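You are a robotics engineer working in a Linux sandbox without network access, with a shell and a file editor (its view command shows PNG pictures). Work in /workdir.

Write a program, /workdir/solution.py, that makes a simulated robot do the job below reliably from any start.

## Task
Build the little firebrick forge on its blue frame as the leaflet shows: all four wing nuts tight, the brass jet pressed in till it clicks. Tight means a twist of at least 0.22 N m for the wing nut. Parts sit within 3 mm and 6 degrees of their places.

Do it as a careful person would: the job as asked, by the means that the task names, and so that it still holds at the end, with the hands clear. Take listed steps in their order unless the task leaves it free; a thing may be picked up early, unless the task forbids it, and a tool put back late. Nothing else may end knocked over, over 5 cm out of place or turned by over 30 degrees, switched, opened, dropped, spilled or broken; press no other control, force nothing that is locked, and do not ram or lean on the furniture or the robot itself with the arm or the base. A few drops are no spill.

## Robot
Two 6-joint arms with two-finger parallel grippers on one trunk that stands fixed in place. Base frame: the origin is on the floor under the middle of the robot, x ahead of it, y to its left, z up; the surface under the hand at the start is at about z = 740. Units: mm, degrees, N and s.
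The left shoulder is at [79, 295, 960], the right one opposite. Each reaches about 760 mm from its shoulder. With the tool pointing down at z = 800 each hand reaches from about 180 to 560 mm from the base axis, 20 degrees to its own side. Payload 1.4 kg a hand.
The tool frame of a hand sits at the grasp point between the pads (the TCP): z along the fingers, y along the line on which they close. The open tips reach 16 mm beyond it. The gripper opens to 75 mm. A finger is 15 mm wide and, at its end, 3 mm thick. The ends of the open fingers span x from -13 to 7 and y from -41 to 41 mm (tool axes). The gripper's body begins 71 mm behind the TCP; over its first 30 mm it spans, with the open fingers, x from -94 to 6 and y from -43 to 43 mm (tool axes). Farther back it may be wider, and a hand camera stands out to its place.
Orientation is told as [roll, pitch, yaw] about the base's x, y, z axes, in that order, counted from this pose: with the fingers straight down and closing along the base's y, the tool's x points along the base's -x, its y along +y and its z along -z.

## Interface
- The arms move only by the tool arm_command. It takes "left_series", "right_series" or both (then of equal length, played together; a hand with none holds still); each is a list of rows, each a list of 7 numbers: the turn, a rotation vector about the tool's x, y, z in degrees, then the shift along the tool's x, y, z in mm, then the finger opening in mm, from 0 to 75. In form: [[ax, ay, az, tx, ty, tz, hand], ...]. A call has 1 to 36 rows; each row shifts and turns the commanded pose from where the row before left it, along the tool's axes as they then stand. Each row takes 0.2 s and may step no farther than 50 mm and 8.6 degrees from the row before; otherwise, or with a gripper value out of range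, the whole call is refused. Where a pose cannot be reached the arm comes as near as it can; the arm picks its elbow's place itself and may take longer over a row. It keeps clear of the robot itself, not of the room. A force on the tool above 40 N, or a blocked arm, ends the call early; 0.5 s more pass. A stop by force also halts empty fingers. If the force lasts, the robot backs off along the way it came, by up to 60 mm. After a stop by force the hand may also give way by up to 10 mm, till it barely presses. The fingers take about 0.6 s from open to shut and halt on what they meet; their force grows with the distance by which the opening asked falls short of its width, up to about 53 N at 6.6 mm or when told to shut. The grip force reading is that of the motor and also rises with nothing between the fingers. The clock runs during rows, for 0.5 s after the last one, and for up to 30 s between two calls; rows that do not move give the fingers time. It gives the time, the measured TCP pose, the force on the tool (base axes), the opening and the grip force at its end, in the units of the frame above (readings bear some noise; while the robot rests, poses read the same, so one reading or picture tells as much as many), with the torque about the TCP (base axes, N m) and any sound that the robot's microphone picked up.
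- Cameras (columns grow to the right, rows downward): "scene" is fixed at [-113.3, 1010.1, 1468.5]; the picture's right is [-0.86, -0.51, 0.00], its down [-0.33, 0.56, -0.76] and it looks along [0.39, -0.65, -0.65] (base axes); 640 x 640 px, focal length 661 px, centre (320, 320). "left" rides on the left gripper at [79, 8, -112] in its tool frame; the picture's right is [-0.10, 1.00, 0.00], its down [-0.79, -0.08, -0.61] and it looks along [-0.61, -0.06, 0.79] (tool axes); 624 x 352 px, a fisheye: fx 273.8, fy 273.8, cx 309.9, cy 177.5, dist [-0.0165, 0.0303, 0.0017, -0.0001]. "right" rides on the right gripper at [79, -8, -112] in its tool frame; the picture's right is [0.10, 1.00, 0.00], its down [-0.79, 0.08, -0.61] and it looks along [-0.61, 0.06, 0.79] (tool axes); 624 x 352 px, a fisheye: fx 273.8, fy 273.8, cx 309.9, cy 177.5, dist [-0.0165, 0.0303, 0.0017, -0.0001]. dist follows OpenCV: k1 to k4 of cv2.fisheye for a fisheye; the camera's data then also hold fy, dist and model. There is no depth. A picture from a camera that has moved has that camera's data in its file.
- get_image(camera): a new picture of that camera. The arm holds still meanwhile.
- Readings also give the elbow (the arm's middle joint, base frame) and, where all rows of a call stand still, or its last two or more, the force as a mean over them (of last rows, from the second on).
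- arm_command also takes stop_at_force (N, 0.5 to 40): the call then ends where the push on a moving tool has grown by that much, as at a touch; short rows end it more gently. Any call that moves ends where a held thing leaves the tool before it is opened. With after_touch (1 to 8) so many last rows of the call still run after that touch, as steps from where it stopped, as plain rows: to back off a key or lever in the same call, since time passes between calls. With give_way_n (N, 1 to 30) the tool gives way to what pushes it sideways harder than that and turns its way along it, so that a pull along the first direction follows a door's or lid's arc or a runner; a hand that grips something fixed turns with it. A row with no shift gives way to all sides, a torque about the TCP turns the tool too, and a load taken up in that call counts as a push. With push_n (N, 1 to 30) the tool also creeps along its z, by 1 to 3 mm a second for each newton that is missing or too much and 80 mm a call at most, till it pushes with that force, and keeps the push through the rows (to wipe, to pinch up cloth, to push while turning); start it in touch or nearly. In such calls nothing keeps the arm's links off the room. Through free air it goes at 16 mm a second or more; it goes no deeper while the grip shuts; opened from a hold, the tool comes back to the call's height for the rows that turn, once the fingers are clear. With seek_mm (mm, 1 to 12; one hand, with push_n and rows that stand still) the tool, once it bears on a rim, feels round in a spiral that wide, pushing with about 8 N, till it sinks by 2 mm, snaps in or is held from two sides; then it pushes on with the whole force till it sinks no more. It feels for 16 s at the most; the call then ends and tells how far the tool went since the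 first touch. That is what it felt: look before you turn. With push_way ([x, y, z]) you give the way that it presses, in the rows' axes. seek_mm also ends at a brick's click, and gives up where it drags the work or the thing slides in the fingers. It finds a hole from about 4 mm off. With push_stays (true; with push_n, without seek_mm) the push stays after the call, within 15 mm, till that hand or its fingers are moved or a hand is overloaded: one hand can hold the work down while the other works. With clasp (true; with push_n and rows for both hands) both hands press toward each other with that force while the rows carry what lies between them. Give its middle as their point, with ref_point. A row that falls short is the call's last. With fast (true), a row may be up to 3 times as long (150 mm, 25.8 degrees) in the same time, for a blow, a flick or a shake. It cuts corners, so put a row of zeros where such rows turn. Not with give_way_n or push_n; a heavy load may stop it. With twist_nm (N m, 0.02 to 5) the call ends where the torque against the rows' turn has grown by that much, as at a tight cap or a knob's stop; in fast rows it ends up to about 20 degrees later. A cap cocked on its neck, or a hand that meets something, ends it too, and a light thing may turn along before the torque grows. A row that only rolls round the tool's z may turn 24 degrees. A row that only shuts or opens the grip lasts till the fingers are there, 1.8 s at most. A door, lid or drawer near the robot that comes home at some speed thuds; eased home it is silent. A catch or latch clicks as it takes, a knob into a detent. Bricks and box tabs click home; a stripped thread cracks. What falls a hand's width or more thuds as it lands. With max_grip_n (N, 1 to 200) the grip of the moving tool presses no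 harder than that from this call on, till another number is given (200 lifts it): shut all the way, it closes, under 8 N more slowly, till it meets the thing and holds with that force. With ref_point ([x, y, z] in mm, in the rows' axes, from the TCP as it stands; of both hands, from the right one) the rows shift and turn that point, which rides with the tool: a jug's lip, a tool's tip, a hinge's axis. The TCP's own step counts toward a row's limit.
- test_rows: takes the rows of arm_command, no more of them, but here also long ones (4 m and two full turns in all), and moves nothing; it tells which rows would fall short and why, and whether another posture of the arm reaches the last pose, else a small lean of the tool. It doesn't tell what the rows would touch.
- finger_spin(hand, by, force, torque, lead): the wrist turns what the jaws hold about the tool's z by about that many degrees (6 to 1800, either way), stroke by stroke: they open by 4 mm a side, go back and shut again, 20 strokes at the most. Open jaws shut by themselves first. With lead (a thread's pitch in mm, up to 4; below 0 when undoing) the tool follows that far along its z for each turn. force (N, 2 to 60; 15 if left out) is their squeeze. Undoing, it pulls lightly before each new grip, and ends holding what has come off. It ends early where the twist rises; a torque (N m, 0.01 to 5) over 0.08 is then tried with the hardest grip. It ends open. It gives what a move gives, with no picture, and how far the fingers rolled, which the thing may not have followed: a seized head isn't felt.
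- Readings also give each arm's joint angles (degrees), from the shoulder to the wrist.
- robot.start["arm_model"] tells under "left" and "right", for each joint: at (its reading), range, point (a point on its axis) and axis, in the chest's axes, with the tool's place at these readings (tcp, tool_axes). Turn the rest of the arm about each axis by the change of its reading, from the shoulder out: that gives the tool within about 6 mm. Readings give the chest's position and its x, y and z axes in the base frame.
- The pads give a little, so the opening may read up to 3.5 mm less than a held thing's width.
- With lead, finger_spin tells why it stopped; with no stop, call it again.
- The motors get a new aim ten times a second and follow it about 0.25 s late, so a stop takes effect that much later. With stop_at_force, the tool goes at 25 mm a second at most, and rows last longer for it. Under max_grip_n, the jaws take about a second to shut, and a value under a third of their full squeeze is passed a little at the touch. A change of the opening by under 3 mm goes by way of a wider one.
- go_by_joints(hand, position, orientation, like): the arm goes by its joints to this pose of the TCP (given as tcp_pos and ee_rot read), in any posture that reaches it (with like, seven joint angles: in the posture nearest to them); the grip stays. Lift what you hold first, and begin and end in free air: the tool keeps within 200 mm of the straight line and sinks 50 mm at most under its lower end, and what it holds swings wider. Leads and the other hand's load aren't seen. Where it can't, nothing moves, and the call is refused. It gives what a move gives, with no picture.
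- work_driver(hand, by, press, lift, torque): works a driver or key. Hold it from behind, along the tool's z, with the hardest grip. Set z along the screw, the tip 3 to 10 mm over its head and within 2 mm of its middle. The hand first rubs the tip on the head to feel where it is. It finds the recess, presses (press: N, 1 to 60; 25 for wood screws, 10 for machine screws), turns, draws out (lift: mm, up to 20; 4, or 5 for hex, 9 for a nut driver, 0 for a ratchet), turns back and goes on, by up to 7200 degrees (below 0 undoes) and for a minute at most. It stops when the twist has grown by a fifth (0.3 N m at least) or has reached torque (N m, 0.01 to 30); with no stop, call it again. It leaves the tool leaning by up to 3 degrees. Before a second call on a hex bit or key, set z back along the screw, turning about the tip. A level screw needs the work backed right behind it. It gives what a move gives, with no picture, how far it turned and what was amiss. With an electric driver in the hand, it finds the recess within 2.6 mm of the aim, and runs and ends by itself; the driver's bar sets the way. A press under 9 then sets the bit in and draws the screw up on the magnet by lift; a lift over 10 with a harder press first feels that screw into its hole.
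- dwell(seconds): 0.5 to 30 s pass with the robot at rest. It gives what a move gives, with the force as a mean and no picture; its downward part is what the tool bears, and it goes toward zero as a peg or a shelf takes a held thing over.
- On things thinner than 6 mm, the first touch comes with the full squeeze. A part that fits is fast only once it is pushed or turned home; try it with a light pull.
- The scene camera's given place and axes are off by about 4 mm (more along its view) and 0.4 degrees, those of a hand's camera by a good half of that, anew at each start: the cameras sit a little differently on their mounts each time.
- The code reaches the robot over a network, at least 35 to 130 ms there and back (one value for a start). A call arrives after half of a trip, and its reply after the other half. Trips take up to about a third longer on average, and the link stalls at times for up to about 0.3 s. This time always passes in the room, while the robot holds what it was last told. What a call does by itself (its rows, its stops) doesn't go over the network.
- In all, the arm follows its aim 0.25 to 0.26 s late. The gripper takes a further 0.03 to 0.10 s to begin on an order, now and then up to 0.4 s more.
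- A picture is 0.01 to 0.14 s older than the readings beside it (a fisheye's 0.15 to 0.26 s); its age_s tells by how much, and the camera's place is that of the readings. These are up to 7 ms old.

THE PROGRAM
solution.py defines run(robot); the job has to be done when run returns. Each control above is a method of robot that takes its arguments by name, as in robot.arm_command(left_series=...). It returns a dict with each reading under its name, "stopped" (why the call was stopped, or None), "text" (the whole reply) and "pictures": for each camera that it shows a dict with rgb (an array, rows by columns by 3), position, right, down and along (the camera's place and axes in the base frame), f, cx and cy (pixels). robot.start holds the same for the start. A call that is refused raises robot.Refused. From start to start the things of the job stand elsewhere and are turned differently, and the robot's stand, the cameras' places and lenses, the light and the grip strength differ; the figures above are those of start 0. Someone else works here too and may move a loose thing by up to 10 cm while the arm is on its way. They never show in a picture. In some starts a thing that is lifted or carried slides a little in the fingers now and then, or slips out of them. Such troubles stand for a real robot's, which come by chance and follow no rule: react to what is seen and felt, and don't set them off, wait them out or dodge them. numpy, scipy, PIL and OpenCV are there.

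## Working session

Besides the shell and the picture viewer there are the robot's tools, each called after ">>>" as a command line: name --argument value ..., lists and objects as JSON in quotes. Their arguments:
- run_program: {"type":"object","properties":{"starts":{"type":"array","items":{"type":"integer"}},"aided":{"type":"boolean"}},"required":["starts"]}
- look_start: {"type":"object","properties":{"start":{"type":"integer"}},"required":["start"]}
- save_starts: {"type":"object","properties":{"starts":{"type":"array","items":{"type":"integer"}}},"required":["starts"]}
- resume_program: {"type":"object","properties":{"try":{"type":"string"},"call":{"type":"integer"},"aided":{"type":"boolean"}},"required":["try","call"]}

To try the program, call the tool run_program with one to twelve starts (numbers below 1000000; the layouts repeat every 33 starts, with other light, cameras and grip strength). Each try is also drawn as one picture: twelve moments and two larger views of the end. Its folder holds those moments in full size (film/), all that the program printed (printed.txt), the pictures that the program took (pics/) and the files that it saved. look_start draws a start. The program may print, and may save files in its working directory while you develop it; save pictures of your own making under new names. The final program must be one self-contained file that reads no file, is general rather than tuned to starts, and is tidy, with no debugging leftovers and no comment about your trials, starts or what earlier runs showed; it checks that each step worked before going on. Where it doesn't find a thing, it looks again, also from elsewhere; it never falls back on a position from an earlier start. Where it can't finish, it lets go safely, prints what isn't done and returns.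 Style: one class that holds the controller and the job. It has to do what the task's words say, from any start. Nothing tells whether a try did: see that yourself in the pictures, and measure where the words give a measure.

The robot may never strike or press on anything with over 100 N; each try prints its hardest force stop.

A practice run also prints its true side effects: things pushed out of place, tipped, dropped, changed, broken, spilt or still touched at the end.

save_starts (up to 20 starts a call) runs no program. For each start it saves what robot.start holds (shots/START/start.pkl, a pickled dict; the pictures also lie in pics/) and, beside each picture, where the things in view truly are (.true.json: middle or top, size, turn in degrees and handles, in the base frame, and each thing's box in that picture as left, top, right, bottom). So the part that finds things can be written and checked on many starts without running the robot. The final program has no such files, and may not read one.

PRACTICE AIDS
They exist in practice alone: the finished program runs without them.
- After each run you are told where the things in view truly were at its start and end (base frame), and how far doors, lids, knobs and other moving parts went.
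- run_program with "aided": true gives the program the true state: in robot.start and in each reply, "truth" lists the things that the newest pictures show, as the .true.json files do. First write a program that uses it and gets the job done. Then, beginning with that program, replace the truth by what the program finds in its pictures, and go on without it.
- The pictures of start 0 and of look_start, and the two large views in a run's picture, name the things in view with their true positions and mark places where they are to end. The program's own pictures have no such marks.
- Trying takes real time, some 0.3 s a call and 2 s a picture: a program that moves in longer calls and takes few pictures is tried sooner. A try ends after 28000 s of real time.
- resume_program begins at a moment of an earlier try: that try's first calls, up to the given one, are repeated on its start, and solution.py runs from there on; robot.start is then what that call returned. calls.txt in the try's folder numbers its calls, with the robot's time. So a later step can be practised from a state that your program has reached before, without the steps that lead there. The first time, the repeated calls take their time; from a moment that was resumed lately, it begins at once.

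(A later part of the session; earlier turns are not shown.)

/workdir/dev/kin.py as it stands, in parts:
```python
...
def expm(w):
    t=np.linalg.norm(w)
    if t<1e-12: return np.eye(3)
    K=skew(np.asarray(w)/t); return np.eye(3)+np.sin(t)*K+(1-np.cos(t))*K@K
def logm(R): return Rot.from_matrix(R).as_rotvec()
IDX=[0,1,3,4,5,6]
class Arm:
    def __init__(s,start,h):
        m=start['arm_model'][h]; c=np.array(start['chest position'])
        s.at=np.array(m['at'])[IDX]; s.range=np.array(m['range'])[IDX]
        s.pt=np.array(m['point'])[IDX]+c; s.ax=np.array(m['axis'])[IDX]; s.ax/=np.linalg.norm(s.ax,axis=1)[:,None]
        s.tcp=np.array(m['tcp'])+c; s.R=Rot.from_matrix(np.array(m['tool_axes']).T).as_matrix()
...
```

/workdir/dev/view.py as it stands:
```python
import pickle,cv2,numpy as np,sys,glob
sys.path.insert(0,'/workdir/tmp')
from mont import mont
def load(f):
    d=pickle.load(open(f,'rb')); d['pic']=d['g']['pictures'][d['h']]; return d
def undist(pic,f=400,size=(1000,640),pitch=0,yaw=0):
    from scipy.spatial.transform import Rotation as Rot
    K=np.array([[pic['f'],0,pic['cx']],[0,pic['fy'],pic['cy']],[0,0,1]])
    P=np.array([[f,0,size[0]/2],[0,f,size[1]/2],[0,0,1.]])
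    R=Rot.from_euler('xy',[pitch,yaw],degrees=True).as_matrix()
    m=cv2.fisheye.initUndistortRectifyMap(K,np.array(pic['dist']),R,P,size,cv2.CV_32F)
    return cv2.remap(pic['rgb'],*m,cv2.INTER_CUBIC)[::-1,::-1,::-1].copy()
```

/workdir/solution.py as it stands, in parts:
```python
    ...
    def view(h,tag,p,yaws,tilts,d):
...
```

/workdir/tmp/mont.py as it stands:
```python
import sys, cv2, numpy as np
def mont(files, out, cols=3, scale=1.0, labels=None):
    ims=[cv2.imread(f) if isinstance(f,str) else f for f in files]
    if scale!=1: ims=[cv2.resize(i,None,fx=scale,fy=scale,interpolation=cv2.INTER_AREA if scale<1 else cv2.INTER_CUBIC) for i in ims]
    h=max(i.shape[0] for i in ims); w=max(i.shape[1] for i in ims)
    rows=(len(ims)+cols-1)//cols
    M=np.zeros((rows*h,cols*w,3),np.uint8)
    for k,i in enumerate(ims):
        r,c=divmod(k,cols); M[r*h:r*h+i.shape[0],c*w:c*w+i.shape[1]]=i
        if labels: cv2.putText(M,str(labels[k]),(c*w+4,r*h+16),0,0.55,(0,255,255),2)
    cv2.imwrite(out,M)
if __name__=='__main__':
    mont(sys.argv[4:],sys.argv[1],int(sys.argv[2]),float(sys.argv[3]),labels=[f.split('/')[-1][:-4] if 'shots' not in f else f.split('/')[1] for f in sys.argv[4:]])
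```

View /workdir/tmp/m.png

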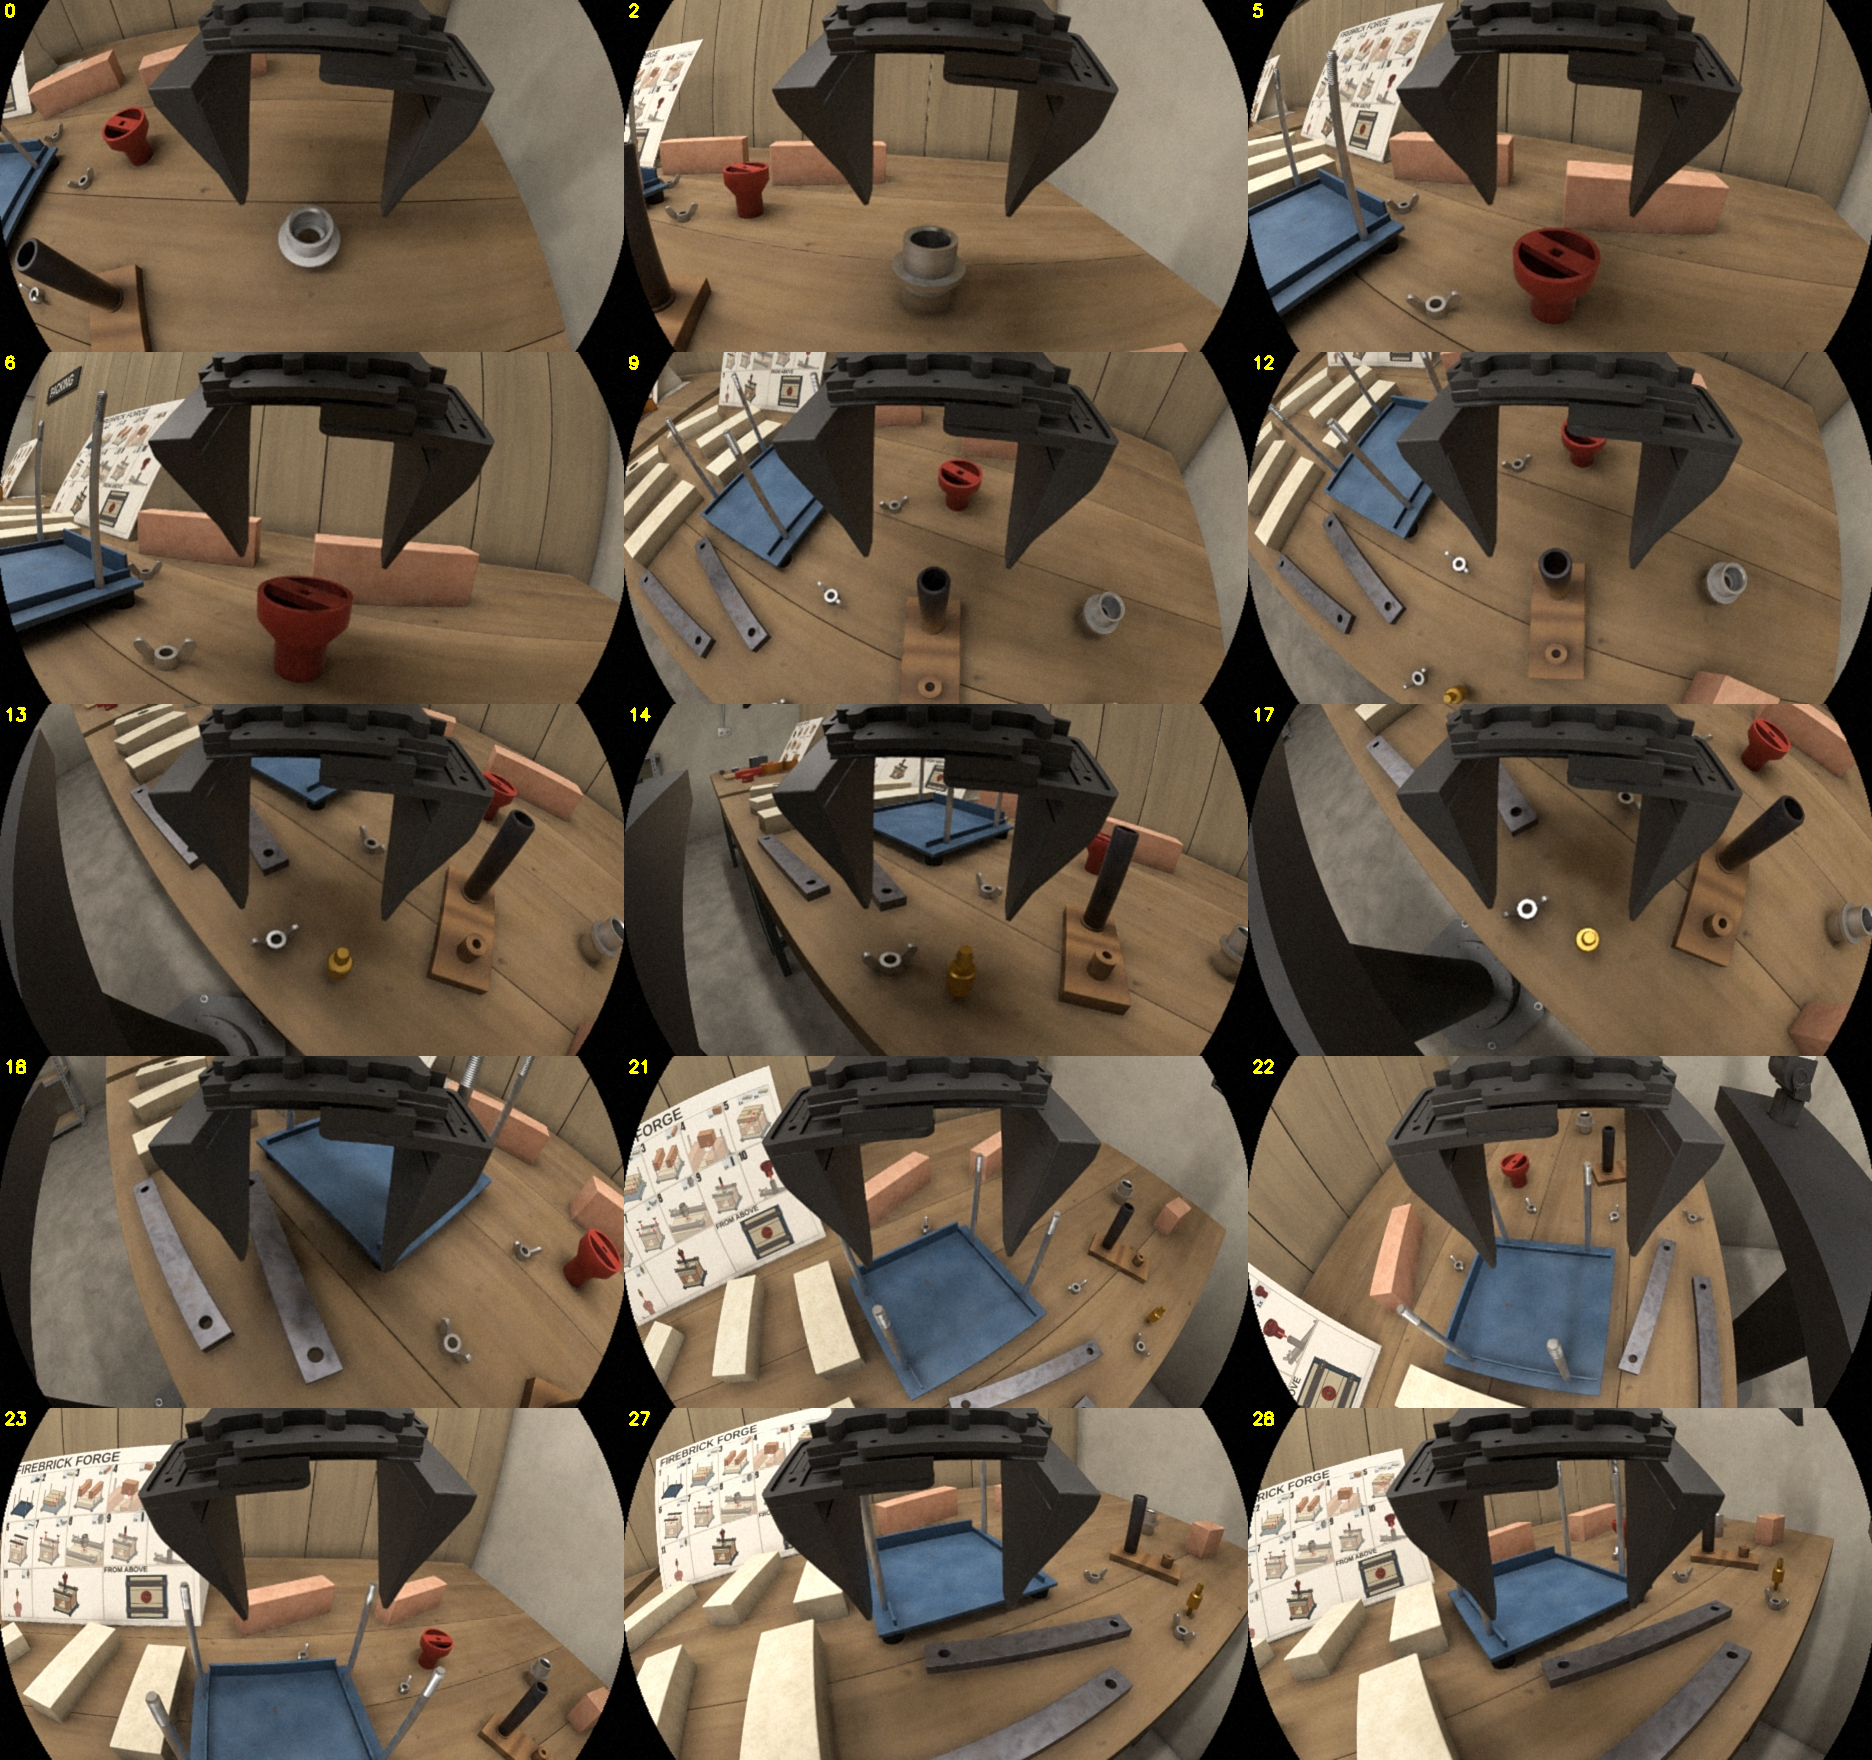

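```bash
cd /workdir; python3 - <<'E'
import sys; sys.path.insert(0,'/workdir/dev')
from view import *
fs=sorted(glob.glob('/workdir/runs/005_start25/snap*.pkl'))
D=[load(f) for f in fs]
U=lambda i: D[i]['pic']['rgb'][::-1,::-1,::-1].copy()
ims=[U(i) for i in [33,37,41,43,44,46]]
def z(i,x,y,w=52,s=3,g=.7):
    a=U(i)[max(y-58,0):y+59,max(x-w,0):x+w]; a=cv2.resize(a,None,fx=s,fy=s,interpolation=cv2.INTER_CUBIC); a=(255*(a/255)**g).astype(np.uint8)
    o=np.zeros((352,312,3),np.uint8); o[:a.shape[0],:a.shape[1]]=a[:352,:312]; return o
def z2(i,x,y):
    a=U(i)[y-35:y+35,x-31:x+31]; a=cv2.resize(a,(312,352),interpolation=cv2.INTER_CUBIC); return (255*(a/255)**.7).astype(np.uint8)
ims+=[np.hstack([z(2,305,270),z(0,310,238)]),np.hstack([z(5,308,275),z(6,305,278)]),np.hstack([z2(14,338,270),z2(14,265,255)]),np.hstack([z2(6,165,300),z2(27,570,190)]),np.hstack([z(5,85,90),z(5,125,220)]),np.hstack([z(27,270,205),z(13,470,230)])]
mont(ims,'/workdir/tmp/m.png',3)
E
```

```text
(no output)
```

View /workdir/tmp/m.png

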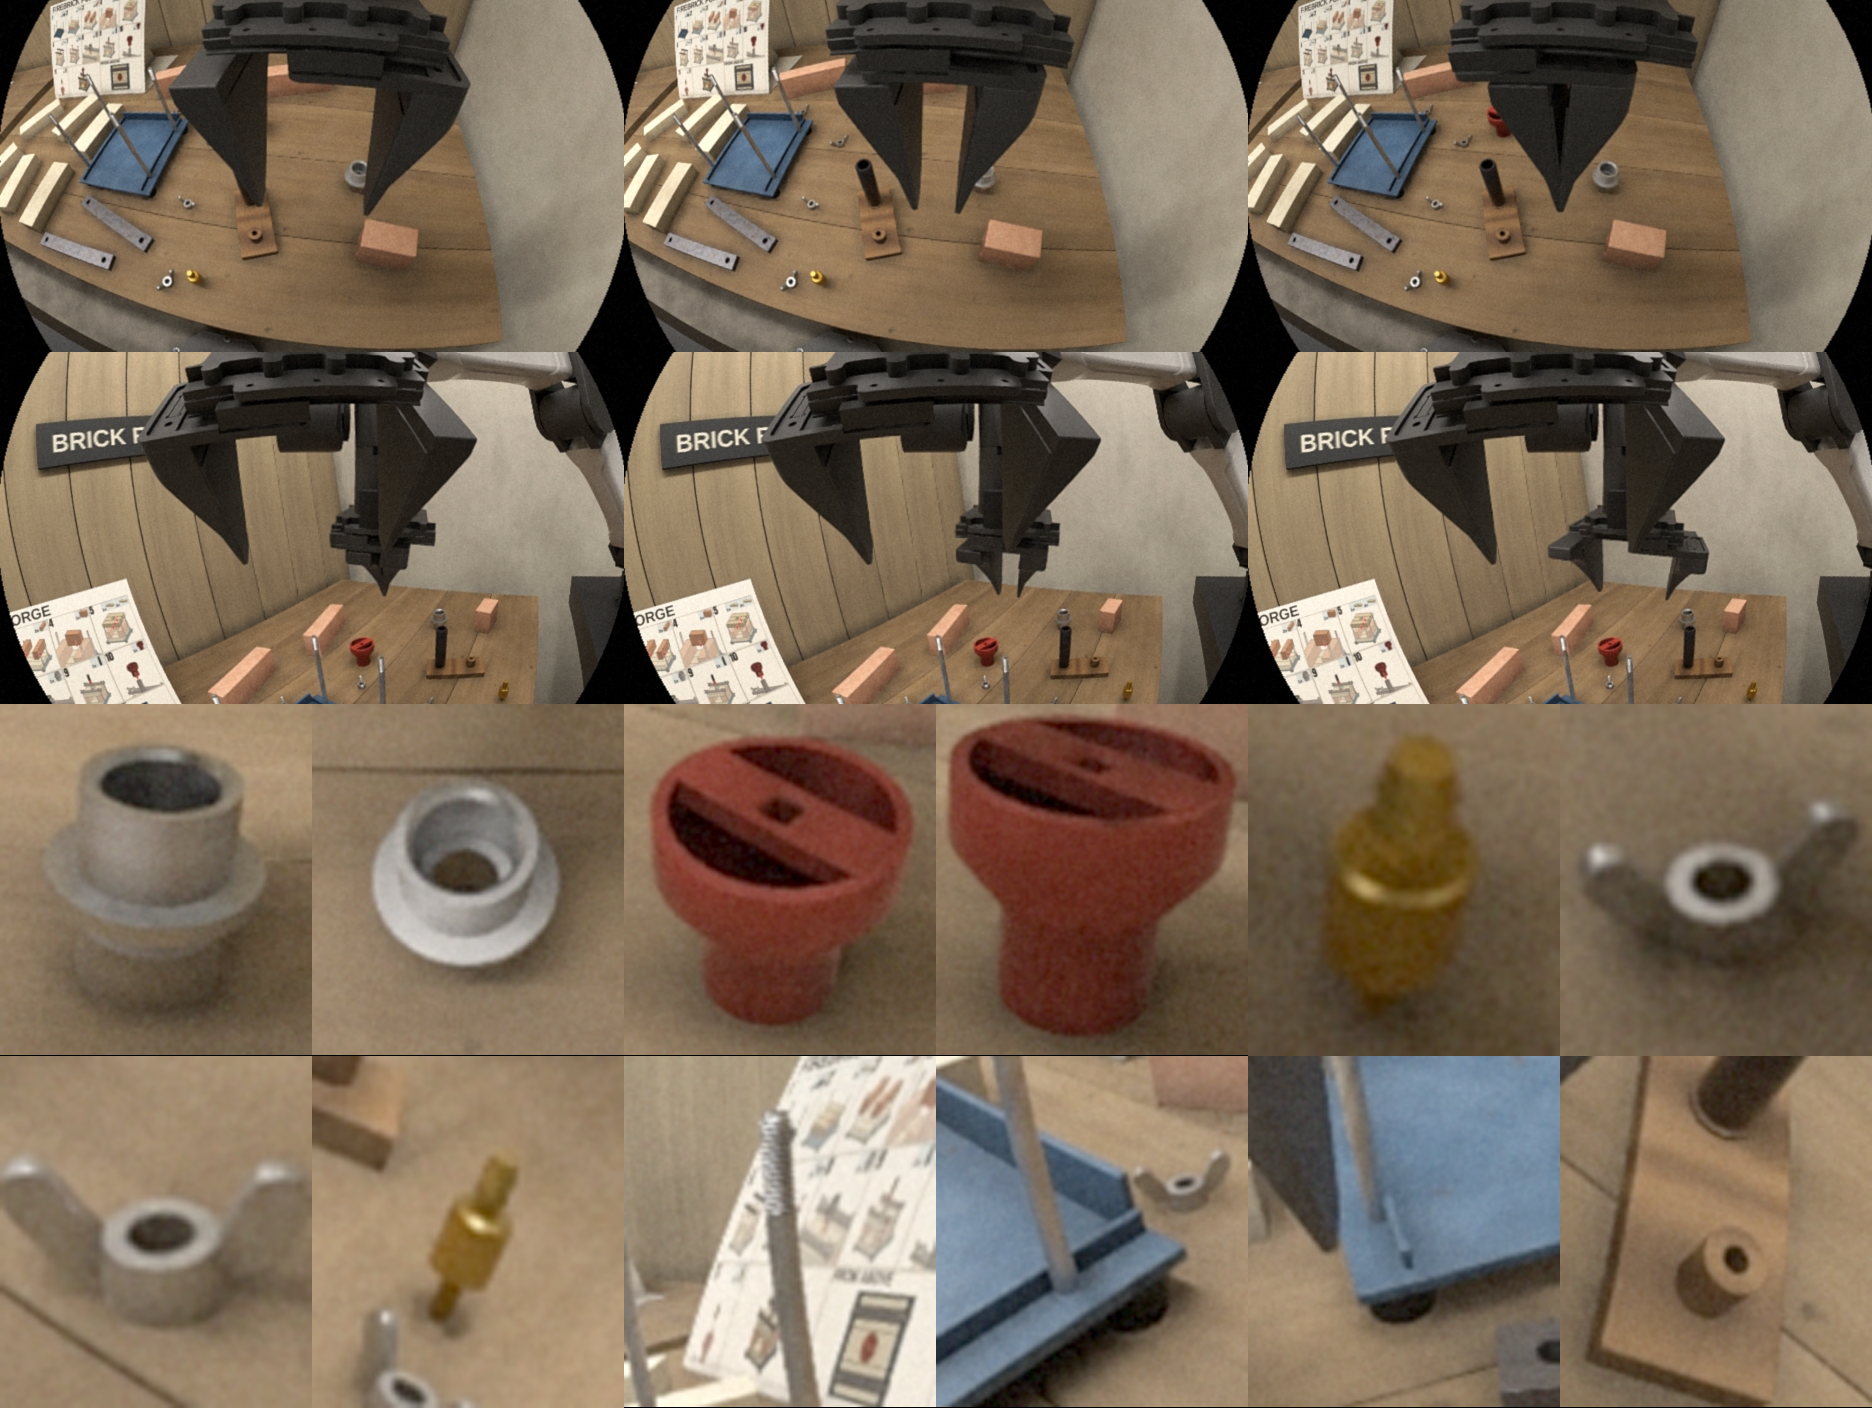

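```bash
cd /workdir
cat > dev/vis0.py <<'E'
import numpy as np, cv2
from kin import *
def pose(R=np.eye(3),p=(0,0,0)):
    T=np.eye(4); T[:3,:3]=R; T[:3,3]=p; return T
def inv(T): return pose(T[:3,:3].T,-T[:3,:3].T@T[:3,3])
def app(T,X): return X@T[:3,:3].T+T[:3,3]
def rz(d): return expm([0,0,np.radians(d)])
def nudge(T,d): return T@pose(expm(d[3:]),d[:3])
def diff(A,B):
    D=inv(A)@B; return np.r_[D[:3,3],logm(D[:3,:3])]
class Lens:
    def __init__(s,pic):
        s.f=np.array([pic['f'],pic.get('fy',pic['f'])]); s.c=np.array([pic['cx'],pic['cy']]); s.k=np.array(pic['dist'])
        s.th=np.linspace(0,1.7,400); s.td=s.bend(s.th)
    def bend(s,t):
        t2=t*t; k=s.k; return t*(1+t2*(k[0]+t2*(k[1]+t2*(k[2]+t2*k[3]))))
    def proj(s,X):
        r=np.hypot(X[...,0],X[...,1])+1e-9
        return X[...,:2]*(s.bend(np.minimum(np.arctan2(r,X[...,2]),1.7))/r)[...,None]*s.f+s.c
    def jac(s,X):
        u=s.proj(X); return u,np.stack([(s.proj(X+e*.01)-u)*100 for e in np.eye(3)],-1)
    def ray(s,u):
        m=(np.asarray(u,float)-s.c)/s.f; r=np.linalg.norm(m,axis=-1)+1e-9; t=np.interp(r,s.td,s.th)
        return np.concatenate([m*(np.sin(t)/r)[...,None],np.cos(t)[...,None]],-1)
def campose(pic):
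    return pose(Rot.from_matrix(np.array([pic['right'],pic['down'],pic['along']]).T).as_matrix(),pic['position'])
class Shape:
    def __init__(s,boxes=(),cones=(),rings=(),step=3.):
        s.boxes=np.array(boxes,float).reshape(-1,3,2); s.cones=np.array(cones,float).reshape(-1,6) # x y r0 z0 r1 z1
        P=[];T=[];s.step=step;G=[]
        for bi,b in enumerate(s.boxes):
            for a in range(3):
                n=max(int((b[a,1]-b[a,0])/step),1); t=b[a,0]+(np.arange(n)+.5)/n*(b[a,1]-b[a,0])
                for i in range(2):
                    for j in range(2):
                        X=np.zeros((n,3)); X[:,a]=t; X[:,(a+1)%3]=b[(a+1)%3,i]; X[:,(a+2)%3]=b[(a+2)%3,j]
                        P.append(X); T.append(np.tile(np.eye(3)[a],(n,1)))
        for x,y,r,z in sorted(set(list(rings)+[(c[0],c[1],c[2],c[3]) for c in s.cones]+[(c[0],c[1],c[4],c[5]) for c in s.cones])):
            a=np.linspace(0,2*np.pi,max(int(2*np.pi*r/step),12),endpoint=False)
            P.append(np.c_[x+r*np.cos(a),y+r*np.sin(a),a*0+z]); T.append(np.c_[-np.sin(a),np.cos(a),a*0])
        s.P=np.vstack(P); s.T=np.vstack(T)
    def edges(s,eye):
        P=[s.P];T=[s.T]
        for x,y,r0,z0,r1,z1 in s.cones:
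            k=(r1-r0)/(z1-z0); d=np.hypot(eye[0]-x,eye[1]-y); c=(r0+k*(eye[2]-z0))/d
            if abs(c)>=1: continue
            n=max(int((z1-z0)/s.step),1); t=(np.arange(n)+.5)/n
            for sg in (1,-1):
                a=np.arctan2(eye[1]-y,eye[0]-x)+sg*np.arccos(c); u=np.array([np.cos(a),np.sin(a),0])
                A=np.array([x,y,z0])+r0*u; B=np.array([x,y,z1])+r1*u
                P.append(A+t[:,None]*(B-A)); T.append(np.tile((B-A)/np.linalg.norm(B-A),(n,1)))
        return np.vstack(P),np.vstack(T)
    def hit(s,eye,D,grow=0.):
        "first parameter t at which eye+t*D enters the shape"
        best=np.full(len(D),np.inf); D=np.where(np.abs(D)<1e-9,1e-9,D); I=1/D
        for b in s.boxes:
            a=(b[:,0]-grow-eye)*I; c=(b[:,1]+grow-eye)*I
            t0=np.minimum(a,c).max(1); t1=np.maximum(a,c).min(1)
            best=np.where((t0<t1)&(t0>0),np.minimum(best,t0),best)
        for x,y,r0,z0,r1,z1 in s.cones:
            n=1 if r0==r1 else 6
            for i in range(n):
                r=min(r0+(r1-r0)*i/n,r0+(r1-r0)*(i+1)/n)+grow
                a=(z0+(z1-z0)*i/n-(grow if i==0 else 0)-eye[2])*I[:,2]; c=(z0+(z1-z0)*(i+1)/n+(grow if i==n-1 else 0)-eye[2])*I[:,2]
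                e=eye[:2]-(x,y); A=D[:,0]**2+D[:,1]**2; B=D[:,:2]@e; q=B*B-A*(e@e-r*r); w=np.sqrt(np.maximum(q,0))
                t0=np.maximum(np.minimum(a,c),(-B-w)/A); t1=np.minimum(np.maximum(a,c),(-B+w)/A)
                best=np.where((q>0)&(t0<t1)&(t0>0),np.minimum(best,t0),best)
        return best
def block(x,y,z): return [(-x/2,x/2),(-y/2,y/2),(0,z)]
def samples(things,C,lens,mask,which=None):
    out=[]
    for i,(sh,T) in enumerate(things):
        if which is not None and i not in which: continue
        P,Tn=sh.edges(app(inv(T),C[:3,3])); W=app(T,P); u=lens.proj(app(inv(C),W))
        ok=(u[:,0]>3)&(u[:,0]<620)&(u[:,1]>3)&(u[:,1]<348); P,Tn,W,u=P[ok],Tn[ok],W[ok],u[ok]
        ok=mask[u[:,1].round().astype(int),u[:,0].round().astype(int)]
        out.append((np.full(ok.sum(),i),P[ok],W[ok],Tn[ok]@T[:3,:3].T))
    I,P,W,Tn=[np.concatenate(x) for x in zip(*out)]
    ok=np.ones(len(I),bool)
    for sh,T in things:
        e=app(inv(T),C[:3,3]); ok&=sh.hit(e,app(inv(T),W)-e,-.1)>1
    I,P,W,Tn=I[ok],P[ok],W[ok],Tn[ok]
    X=app(inv(C),W); u=lens.proj(X); t=lens.proj(X+.1*Tn@C[:3,:3])-u; L=np.linalg.norm(t,axis=1)+1e-9; t/=L[:,None]
    return I,P,u,np.c_[-t[:,1],t[:,0]],L*10
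def search(img,u,n,reach,K=3,floor=4):
    s=np.arange(-reach-1.5,reach+1.6,.5); t=np.c_[n[:,1],-n[:,0]]; prof=0
    for o in (-1,0,1):
        m=(u[:,None]+o*t[:,None]+s[None,:,None]*n[:,None]).astype(np.float32)
        prof=prof+cv2.remap(img,m,None,cv2.INTER_CUBIC,borderMode=cv2.BORDER_REPLICATE)/3
    g=np.linalg.norm(prof[:,2:]-prof[:,:-2],axis=2); s=s[1:-1]
    a,b,c=g[:,:-2],g[:,1:-1],g[:,2:]; pk=np.where((b>a)&(b>=c)&(b>floor),b,0)
    off=s[1:-1]+.25*(a-c)/np.minimum(a-2*b+c,-1e-6)
    k=np.argsort(-pk,1)[:,:K]; return np.take_along_axis(off,k,1),np.take_along_axis(pk,k,1)
def draw(rgb,u,scale=2,col=(0,255,0),flip=True):
    im=cv2.resize(rgb[:,:,::-1],None,fx=scale,fy=scale,interpolation=cv2.INTER_CUBIC)
    for p in ((u+.5)*scale-.5).round().astype(int):
        if 0<=p[0]<im.shape[1] and 0<=p[1]<im.shape[0]: im[p[1],p[0]]=col
    return im[::-1,::-1].copy() if flip else im
E
cat > tmp/cal.py <<'E'
import sys; sys.path.insert(0,'/workdir/dev')
from view import *; from vis0 import *
runs=sys.argv[1:]
st=pickle.load(open(runs[0]+'/start.pkl','rb'))
D=[load(f) for r in runs for f in sorted(glob.glob(r+'/snap*.pkl'))]; D=[d for d in D if d['h']!='scene' and not d['tag'].startswith('o')]
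things=[];names=[]
for t in st['truth']:
    if 'brick' in t['name'] or 'bar' in t['name']:
        things.append((Shape([block(*t['size'])],step=4),pose(rz(t['yaw']),[*t['centre'][:2],740]))); names.append(t['name'])
masks={}
for h in ('left','right'):
    A=np.array([d['pic']['rgb'] for d in D if d['h']==h]).astype(np.float32)
    sat=np.percentile(A[...,0]-A[...,2],70,axis=0); m=(cv2.GaussianBlur(sat,(0,0),1.5)>22).astype(np.uint8)
    masks[h]=cv2.erode(m,np.ones((9,9)))>0
cv2.imwrite('tmp/mask.png',np.hstack(list(masks.values())).astype(np.uint8)*255)
def measure(d,reach):
    I,P,u,n,L=samples(things,d['C'],d['lens'],masks[d['h']])
    if len(I)<5: d['m']=None; return
    off,g=search(d['img'],u,n,reach); d['m']=(I,P,u,n,off,g,np.minimum(L*4/3,1))
def lin(d,sc):
    I,P,u0,n,off,g,wl=d['m']; Ts=np.array([inv(d['C'])@T for _,T in things])[I]
    X=np.einsum('nij,nj->ni',Ts[:,:3,:3],P)+Ts[:,:3,3]; u,J=d['lens'].jac(X); a=np.einsum('ni,nij->nj',n,J)
    r=off+((u0-u)*n).sum(1)[:,None]; k=np.argmax(np.sqrt(g)/(1+(r/sc)**2),1); ar=np.arange(len(I)); r=r[ar,k]; g=g[ar,k]
    w=wl*g*g/(g*g+100)/(1+(r/sc)**2)**2; b=np.einsum('ni,nij->nj',a,Ts[:,:3,:3]); r=np.where(g>0,r,0)
    return I,r,w,-np.c_[a,np.cross(X,a)],np.c_[b,np.cross(P,b)]
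for d in D:
    d['lens']=Lens(d['pic']); d['C0']=d['C']=campose(d['pic']); d['img']=cv2.GaussianBlur(d['pic']['rgb'].astype(np.float32),(0,0),.6)
    I,P,u,n,L=samples(things,d['C'],d['lens'],masks[d['h']])
    if len(I)<40: d['ok']=False; continue
    b=cv2.GaussianBlur(d['img'].mean(2),(0,0),2); gx=cv2.Sobel(b,-1,1,0)*masks[d['h']]; gy=cv2.Sobel(b,-1,0,1)*masks[d['h']]
    ray=d['lens'].ray(u[::2]); g=np.radians(np.mgrid[-7:7.1:.7,-7:7.1:.7,-6:6.1:1].reshape(3,-1).T)
    Rs=Rot.from_rotvec(g).as_matrix().astype(np.float32); U=d['lens'].proj(ray.astype(np.float32)@Rs).astype(np.float32)
    sc=(np.sqrt(np.abs(cv2.remap(gx,U,None,1)*n[::2,0]+cv2.remap(gy,U,None,1)*n[::2,1]))*np.minimum(L[::2],1)).sum(1)
    d['C']=nudge(d['C'],np.r_[0,0,0,g[sc.argmax()]]); d['ok']=True
    pr=np.r_[[1/5**2]*3,[1/.06**2]*3]
    for reach in (8,5,3,2):
        measure(d,reach)
        if d['m'] is None: d['ok']=False; break
        for it in range(4):
            I,r,w,Jc,_=lin(d,reach/2.5); w=w*.5
            d['C']=nudge(d['C'],np.linalg.solve(Jc.T@(Jc*w[:,None])+np.diag(pr),Jc.T@(w*r)-pr*diff(d['C0'],d['C'])))
D=[d for d in D if d['ok']]; T0=[T for _,T in things]
for it in range(8):
    N=6*(len(D)+len(things)); H=np.zeros((N,N)); b=np.zeros(N)
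    for k,d in enumerate(D):
        if it%3==0: measure(d,2)
        I,r,w,Jc,Jt=lin(d,.6); d['H']=Jc.T@(Jc*w[:,None]); d['rms']=np.sqrt((w*r*r).sum()/w.sum()); d['in']=w.sum()/d['m'][6].sum()
        for i in set(I):
            m=I==i; J=np.c_[Jc[m],Jt[m]]; ix=np.r_[6*k:6*k+6,6*(len(D)+i):6*(len(D)+i)+6]
            H[np.ix_(ix,ix)]+=J.T@(J*w[m,None]); b[ix]+=J.T@(w*r)[m]
        ix=np.r_[6*k:6*k+6]; H[ix,ix]+=pr*.05; b[ix]-=pr*.05*diff(d['C0'],d['C'])
    for i in range(len(things)):
        ix=6*(len(D)+i)+np.arange(6); p=np.array([2,2,1e3,1e8,1e8,1e4]); H[ix,ix]+=p; b[ix]-=p*diff(T0[i],things[i][1])
    x=np.linalg.solve(H,b).reshape(-1,6)
    for k,d in enumerate(D): d['C']=nudge(d['C'],x[k])
    things=[(s,nudge(T,x[len(D)+i])) for i,(s,T) in enumerate(things)]
np.set_printoptions(precision=1,suppress=True,linewidth=200)
print([np.round(diff(T0[i],things[i][1])[[0,1,5]]*[1,1,57.3],1).tolist() for i in range(len(things))])
for d in D[::3]:
    print(d['h'][0],d['tag'],d['C'][:3,3]-d['C0'][:3,3],np.degrees(logm(d['C'][:3,:3]@d['C0'][:3,:3].T)),'%.2f %.2f'%(d['rms'],d['in']),len(d['m'][0]),np.array(d['r'][d['h']+'_joint angles'])[IDX])
pickle.dump(([{k:d[k] for k in ('h','tag','C','C0','H','r','in','pic','cmd')} for d in D],things,st,masks),open('tmp/cal_'+runs[0].split('start')[-1]+'.pkl','wb'))
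E
time python3 tmp/cal.py runs/004_start25 runs/005_start25;  python3 tmp/cal.py runs/004_start11
```

```text
[[-0.1, 0.4, 0.4], [-0.0, -0.2, 0.3], [-0.4, 0.8, -0.2], [0.1, 0.0, -0.4], [-0.4, 0.4, -0.2], [-0.2, 0.5, -0.1], [0.8, -0.4, -0.3], [-0.1, 0.4, -0.4], [-0.1, -0.8, 0.1], [-0.1, 0.3, 0.3], [1.1, -0.0, -0.3]]
l cal [2.  7.5 3.2] [ 2.9 -1.6 -4.5] 0.21 0.61 920 [ 22.2   4.8  90.3  62.4  92.8 -11.5]
l cal [9.1 4.  5. ] [ 1.4 -1.3 -5.4] 0.21 0.63 1036 [ 26.4 -16.3 122.6  68.4  92.  -37. ]
l cal [5.6 5.1 3.2] [ 2.8 -2.7 -4.4] 0.23 0.55 807 [ 20.1  -4.6 107.4  54.2  81.  -32.6]
l cal [7.3 0.7 9.5] [ 3.2 -1.7 -4.6] 0.21 0.61 1015 [ 11.8 -30.3 124.3  59.6  87.2 -64.6]
l cal [-14.8  -1.5  -5.2] [ 3.4  0.  -4.5] 0.17 0.65 811 [ 12.1  12.1  82.4  56.7 104.2  90.9]
l cal [-8.9  7.6 -5.5] [ 3.7 -1.6 -4. ] 0.20 0.57 1341 [ 17.8 -36.5 128.3  54.5  91.7  51.3]
l cal [-9.1  8.2 -1.1] [ 3.8  0.6 -4.1] 0.21 0.61 1252 [-30.4 -30.4 131.6  46.9  80.6   0.9]
r cal [-1.6 -2.1  1.7] [-1.2  0.3  0.4] 0.26 0.49 1134 [  8.  -15.1 120.8  52.2  91.7  14.2]
r cal [ 1.9 -1.6  2.7] [-1.8  0.   0.5] 0.23 0.56 1246 [ 39.4  18.9  65.9  63.4  90.7 -31.6]
r cal [-0.5 -1.2  2.4] [-0.5  0.5  0.9] 0.26 0.51 719 [-10.3  -0.1 103.6  72.4  89.6  10.2]
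r cal [0.2 0.5 5.9] [-0.7  1.5  0.4] 0.16 0.71 280 [-21.5  26.8  71.8  56.9  74.1  16.9]
r cal [ 0.1 -1.1  0.2] [-1.8  0.5  0.5] 0.19 0.61 481 [14.7 45.3 39.5 82.3 94.8 57.3]
r cal [2.  0.9 2.9] [-1.6 -0.2  0.6] 0.20 0.61 1182 [ 39.4  28.1  58.5  71.9  83.  -71.3]
r cal [ 1.3 -1.  -0.1] [-2.  -1.2  0.5] 0.22 0.58 1309 [54.5 14.  83.  68.4 91.6 19.6]
r nozzle [-1.4  1.2  3.5] [-0.8  1.1 -0.2] 0.27 0.55 305 [ -7.2  21.2 126.3  -6.5  90.   -0.1]
r bell [ 0.3 -1.5  2.9] [-1.5  0.5  0.5] 0.26 0.52 575 [14.9 45.9 76.8 26.8 90.1  0.2]
r bell [ 0.7 -0.5  2.7] [-1.3  0.2  0.6] 0.24 0.56 964 [ 14.5  56.5  55.4  48.5  83.7 -19.1]
r pipe [0.3 0.4 2.1] [-1.4  0.3  1. ] 0.22 0.57 375 [12.1 31.9 87.4 60.4 90.5 35.8]
r nutjet [ 1.5 -4.6  1.2] [-1.7 -0.6  0.7] 0.26 0.51 709 [ 38.    5.3 142.8   7.4  90.2   0.2]
r nutjet [-3.2 -2.  -0.1] [-0.8 -2.6  1.4] 0.32 0.32 366 [38.  41.1 95.2 63.2 89.9 -0.2]
r bar [ 5.2 -2.3  2. ] [-1.6 -0.4  0.9] 0.30 0.42 408 [ 49.5  48.5  77.4  54.9  90.2 -26.9]
l frame [-3.6  6.3 -2.2] [ 3.  -1.9 -4.8] 0.18 0.60 710 [26.7 29.9 75.8 50.2 88.1 26.7]
l frame [-1.2  8.9  0.6] [ 2.6 -1.4 -4.7] 0.21 0.56 1203 [ 33.7   2.1 109.3  50.5  97.8  23. ]
l frame [1.8 8.3 1. ] [ 3.8 -2.4 -3.5] 0.25 0.52 1069 [ 34.8 -11.5 140.2  11.8  96.2   8.1]
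[[-0.2, 0.5, -0.2], [-0.0, -0.2, 0.0], [0.3, 0.4, -0.2], [-0.4, 0.1, 0.2], [-0.1, -0.3, 0.2], [0.2, -0.2, 0.2], [-0.5, 0.2, 0.1], [-0.2, -0.1, -0.3], [-0.6, -0.0, 0.3], [-0.8, 0.5, 0.3], [0.1, -0.2, -0.4]]
l cal [-4.3  0.9  1.5] [-0.9  0.2  2.2] 0.28 0.46 634 [ 40.8  -4.6  93.   73.   87.9 -47.4]
l cal [-1.   1.7  2.4] [-0.8  0.8  1.8] 0.27 0.46 615 [ 32.3  26.5  56.9  63.9  75.9 -64. ]
l cal [2.3 4.2 0.1] [-1.1 -1.5  2. ] 0.21 0.60 405 [-48.4 -14.3 114.4  63.1  82.3  25.2]
l cal [-0.8 -0.7 -0.1] [-0.8  0.1  2. ] 0.26 0.52 1433 [37.7 14.3 69.9 82.9 89.8 10.1]
l cal [ 2.  -0.4 -1.6] [-1.3 -1.9  1.7] 0.22 0.58 824 [-20.7 -17.3 127.1  41.4 105.3  -1.4]
l cal [-4.   1.8 -2.3] [-1.8 -0.8  2. ] 0.24 0.54 1118 [ -0.5  17.9  69.8  62.   87.  -63.2]
l cal [-2.3  1.1  2. ] [-0.2  0.   2.5] 0.36 0.30 507 [ 39.1  36.9  58.   79.9  88.6 -47.9]
r cal [-2.5 -3.4  5.9] [-2.2 -1.3  2.2] 0.20 0.69 1625 [ 36.  -11.5  97.3  62.2  87.6   1.2]
r cal [ 0.8 -1.2  8.3] [-0.7 -0.3  2.9] 0.17 0.71 342 [ -8.8  -1.2 112.9  70.4  89.2 -49.2]
r cal [-4.1 -5.2  5.1] [-1.8 -0.6  1.7] 0.18 0.72 1651 [ -1.1 -23.9 115.6  59.6  71.9 -16.7]
r cal [-5.1 -2.6  5.4] [-1.2 -0.5  2.7] 0.20 0.69 1597 [15.3 13.  93.7 67.9 87.9 32. ]
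r cal [-0.8  1.7 10.6] [-1.7  0.8  2. ] 0.20 0.67 1431 [-15.9  11.9  94.5  45.8  90.1 -65.9]
r cal [-10.9   5.1   3.6] [-1.   1.1  2.1] 0.15 0.77 147 [-44.7 -20.1 124.1  43.7  81.7  34.8]
r cal [ 0.  -1.6  9.2] [-1.2  0.4  2.3] 0.20 0.65 409 [-17.5  -7.9 118.5  55.7  85.4 -72. ]
real	0m17.277s
user	0m15.813s
sys	0m2.636s
```

```bash
cd /workdir; cat > tmp/kfit.py <<'E'
import sys; sys.path.insert(0,'/workdir/dev')
from vis0 import *; import pickle
np.set_printoptions(precision=2,suppress=True,linewidth=200)
def feats(a,d,kinds):
    h=d['h']; q=a.ik(np.array(d['r'][h+'_tcp_pos']),rot(d['r'][h+'_ee_rot']),np.array(d['r'][h+'_joint angles'])[IDX])[0]
    p,R,P,A=a.fk(q,True); C=d['C0']; Rc=C[:3,:3]
    tw=lambda ax,pt: np.r_[Rc.T@np.cross(ax,C[:3,3]-pt),Rc.T@ax]*np.pi/180
    J=np.array([tw(A[i],P[i]) for i in range(6)]).T
    F=[];S=[]
    masses=[(1.3,(P[1]+P[2])/2,1),(1.0,(P[2]+P[3])/2,2),(.45,P[4],3),(.4,P[5],4),(.6,P[5]+R[:,2]*40,5)]
    tau=np.array([sum(m*9.81e-3*np.cross(c-P[i],[0,0,-1])@A[i] for m,c,j in masses if j>=i) for i in range(6)])
    qc=a.ik(*d['cmd'],q)[0]
    for k in kinds:
        if k=='off': F.append(J); S+=[3]*6
        if k=='mount': F.append(np.diag([1,1,1,.01745,.01745,.01745])); S+=[2]*3+[.25]*3
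        if k=='MOUNT': F.append(np.diag([1,1,1,.01745,.01745,.01745])); S+=[5]*3+[3]*3
        if k=='gain': F.append(J*np.radians(q-a.at)); S+=[1]*6
        if k=='grav': F.append((J*tau)[:,1:5]); S+=[1]*4
        if k=='sin': F.append(np.c_[J*np.sin(np.radians(q)),J*np.cos(np.radians(q))]); S+=[1]*12
        if k=='sin2': F.append(np.c_[J*np.sin(np.radians(2*q)),J*np.cos(np.radians(2*q))]); S+=[.5]*12
        if k=='lash': F.append((J*np.tanh(tau/.05))[:,1:]); S+=[.5]*5
        if k=='dir': F.append(J*np.sign(d['dq'])); S+=[.5]*6
        if k=='lag': F.append(J*(qc-q)); S+=[1]*6
        if k=='base': F.append(np.c_[np.vstack([Rc.T,np.zeros((3,3))]),np.array([tw(e,P[0]) for e in np.eye(3)[:2]]).T]); S+=[3]*3+[1]*2
    return np.hstack(F),np.array(S),J,tau
for s in sys.argv[1:]:
    D,things,st,_=pickle.load(open(f'tmp/cal_{s}.pkl','rb'))
    for h in ('left','right'):
        a=Arm(st,h); E=[d for d in D if d['h']==h]; prev=a.at
        for d in E:
            q=np.array(d['r'][h+'_joint angles'])[IDX]; d['dq']=q-prev; prev=q
        E=[d for d in E if d['in']>.4]
        print(s,h,len(E))
        for kinds in (['off','mount'],['off','MOUNT'],['off','mount','grav'],['off','MOUNT','grav'],['off','MOUNT','grav','base'],['off','MOUNT','grav','gain'],['off','MOUNT','grav','lash'],['off','MOUNT','grav','dir'],['off','MOUNT','grav','dir','lash'],['off','MOUNT','grav','dir','lash','gain']):
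            H=0;b=0;L=[]
            for d in E:
                F,S,J,tau=feats(a,d,kinds); y=diff(d['C0'],d['C']); W=np.linalg.inv(np.linalg.inv(d['H']*2+np.eye(6)*1e-6)+np.diag([.2**2]*3+[.001**2]*3)+J@J.T*.1**2)
                H=H+F.T@W@F; b=b+F.T@W@y; L.append((F,y,W))
            x=np.linalg.solve(H+np.diag(1/S**2),b); r=np.array([y-F@x for F,y,W in L]); chi=np.mean([(y-F@x)@W@(y-F@x) for F,y,W in L])
            print('  ',kinds,'chi %.1f'%chi,np.sqrt((r**2).mean(0))*[1,1,1,57.3,57.3,57.3])
            if len(kinds)==5: print('     ',x)
E
python3 tmp/kfit.py 25 11
```

```text
25 left 30
   ['off', 'mount'] chi 16.8 [1.01 1.16 1.18 0.2  0.2  0.19]
   ['off', 'MOUNT'] chi 16.8 [1.02 1.16 1.18 0.2  0.2  0.19]
   ['off', 'mount', 'grav'] chi 13.4 [0.89 1.05 0.85 0.16 0.2  0.2 ]
   ['off', 'MOUNT', 'grav'] chi 13.3 [0.9  1.05 0.85 0.16 0.2  0.2 ]
   ['off', 'MOUNT', 'grav', 'base'] chi 3.6 [0.59 0.45 0.45 0.09 0.13 0.13]
   ['off', 'MOUNT', 'grav', 'gain'] chi 12.4 [0.83 0.98 0.8  0.15 0.22 0.19]
   ['off', 'MOUNT', 'grav', 'lash'] chi 13.2 [0.89 1.05 0.83 0.15 0.2  0.21]
   ['off', 'MOUNT', 'grav', 'dir'] chi 13.0 [0.86 1.08 0.85 0.16 0.18 0.2 ]
   ['off', 'MOUNT', 'grav', 'dir', 'lash'] chi 12.8 [0.85 1.08 0.82 0.16 0.18 0.2 ]
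      [ 0.98 -0.9  -0.62 -0.54  1.43 -3.35  3.33 -0.53 -1.63 -0.07 -0.67  1.16  0.07  0.16  0.36  0.52 -0.02 -0.04 -0.06  0.02 -0.04 -0.05 -0.03 -0.02  0.2   0.06 -0.  ]
   ['off', 'MOUNT', 'grav', 'dir', 'lash', 'gain'] chi 11.3 [0.71 0.98 0.79 0.15 0.2  0.18]
25 right 40
   ['off', 'mount'] chi 23.9 [1.91 1.87 1.28 0.43 0.25 0.27]
   ['off', 'MOUNT'] chi 23.7 [1.91 1.88 1.28 0.43 0.25 0.27]
   ['off', 'mount', 'grav'] chi 22.6 [1.92 1.95 1.3  0.37 0.24 0.27]
   ['off', 'MOUNT', 'grav'] chi 22.4 [1.92 1.96 1.29 0.37 0.24 0.27]
   ['off', 'MOUNT', 'grav', 'base'] chi 4.9 [1.   1.63 0.87 0.24 0.15 0.13]
   ['off', 'MOUNT', 'grav', 'gain'] chi 20.4 [1.57 1.87 1.22 0.37 0.21 0.33]
   ['off', 'MOUNT', 'grav', 'lash'] chi 22.3 [1.93 1.95 1.26 0.36 0.24 0.27]
   ['off', 'MOUNT', 'grav', 'dir'] chi 21.7 [1.82 1.95 1.25 0.35 0.23 0.28]
   ['off', 'MOUNT', 'grav', 'dir', 'lash'] chi 21.6 [1.83 1.95 1.21 0.34 0.23 0.28]
      [ 0.16 -0.11 -0.36  0.71  0.91 -3.65  5.82  1.43  0.62 -0.15 -1.84  2.16  0.03  0.01  0.19  0.6  -0.08 -0.01  0.04 -0.02  0.06  0.03 -0.   -0.01  0.11  0.02 -0.  ]
   ['off', 'MOUNT', 'grav', 'dir', 'lash', 'gain'] chi 20.1 [1.57 1.87 1.18 0.35 0.22 0.32]
11 left 19
   ['off', 'mount'] chi 19.5 [1.08 1.97 1.64 0.34 0.29 0.3 ]
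   ['off', 'MOUNT'] chi 19.5 [1.08 1.97 1.65 0.34 0.29 0.3 ]
   ['off', 'mount', 'grav'] chi 18.0 [1.08 1.86 1.63 0.35 0.27 0.28]
   ['off', 'MOUNT', 'grav'] chi 18.0 [1.07 1.85 1.64 0.35 0.27 0.28]
   ['off', 'MOUNT', 'grav', 'base'] chi 4.5 [1.21 1.09 0.82 0.14 0.14 0.16]
   ['off', 'MOUNT', 'grav', 'gain'] chi 17.7 [1.09 1.9  1.64 0.35 0.26 0.28]
   ['off', 'MOUNT', 'grav', 'lash'] chi 17.5 [1.07 1.84 1.63 0.34 0.26 0.27]
   ['off', 'MOUNT', 'grav', 'dir'] chi 17.1 [1.1  1.98 1.62 0.34 0.24 0.29]
   ['off', 'MOUNT', 'grav', 'dir', 'lash'] chi 16.9 [1.1  1.97 1.61 0.33 0.24 0.28]
      [-0.64 -0.51  3.   -1.31 -0.85  1.07  0.27  2.35 -1.64 -0.15  0.64 -0.48  0.03 -0.4   0.38  2.58 -0.07  0.    0.02  0.01  0.07 -0.04 -0.01  0.08 -0.01 -0.11 -0.  ]
   ['off', 'MOUNT', 'grav', 'dir', 'lash', 'gain'] chi 15.5 [1.03 1.89 1.61 0.33 0.25 0.24]
11 right 20
   ['off', 'mount'] chi 19.0 [1.96 1.62 1.7  0.34 0.26 0.27]
   ['off', 'MOUNT'] chi 18.9 [1.97 1.58 1.61 0.33 0.25 0.27]
   ['off', 'mount', 'grav'] chi 18.0 [1.9  1.72 1.58 0.29 0.25 0.26]
   ['off', 'MOUNT', 'grav'] chi 17.9 [1.9  1.68 1.52 0.29 0.25 0.26]
   ['off', 'MOUNT', 'grav', 'base'] chi 2.9 [0.8  1.49 0.86 0.14 0.14 0.13]
   ['off', 'MOUNT', 'grav', 'gain'] chi 17.4 [1.93 1.7  1.39 0.3  0.26 0.26]
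   ['off', 'MOUNT', 'grav', 'lash'] chi 17.9 [1.9  1.68 1.52 0.29 0.25 0.26]
   ['off', 'MOUNT', 'grav', 'dir'] chi 16.5 [1.99 1.76 1.39 0.24 0.23 0.27]
   ['off', 'MOUNT', 'grav', 'dir', 'lash'] chi 16.5 [1.99 1.76 1.39 0.24 0.23 0.27]
      [ 0.89 -0.48  0.28 -0.13  1.01 -2.44  0.38  4.31 -6.76  0.1  -0.28  0.26  0.06 -0.02  0.32 -0.63 -0.08 -0.13 -0.05 -0.15 -0.06  0.01 -0.01  0.01  0.03 -0.03  0.  ]
   ['off', 'MOUNT', 'grav', 'dir', 'lash', 'gain'] chi 15.7 [1.89 1.66 1.31 0.26 0.25 0.25]
```

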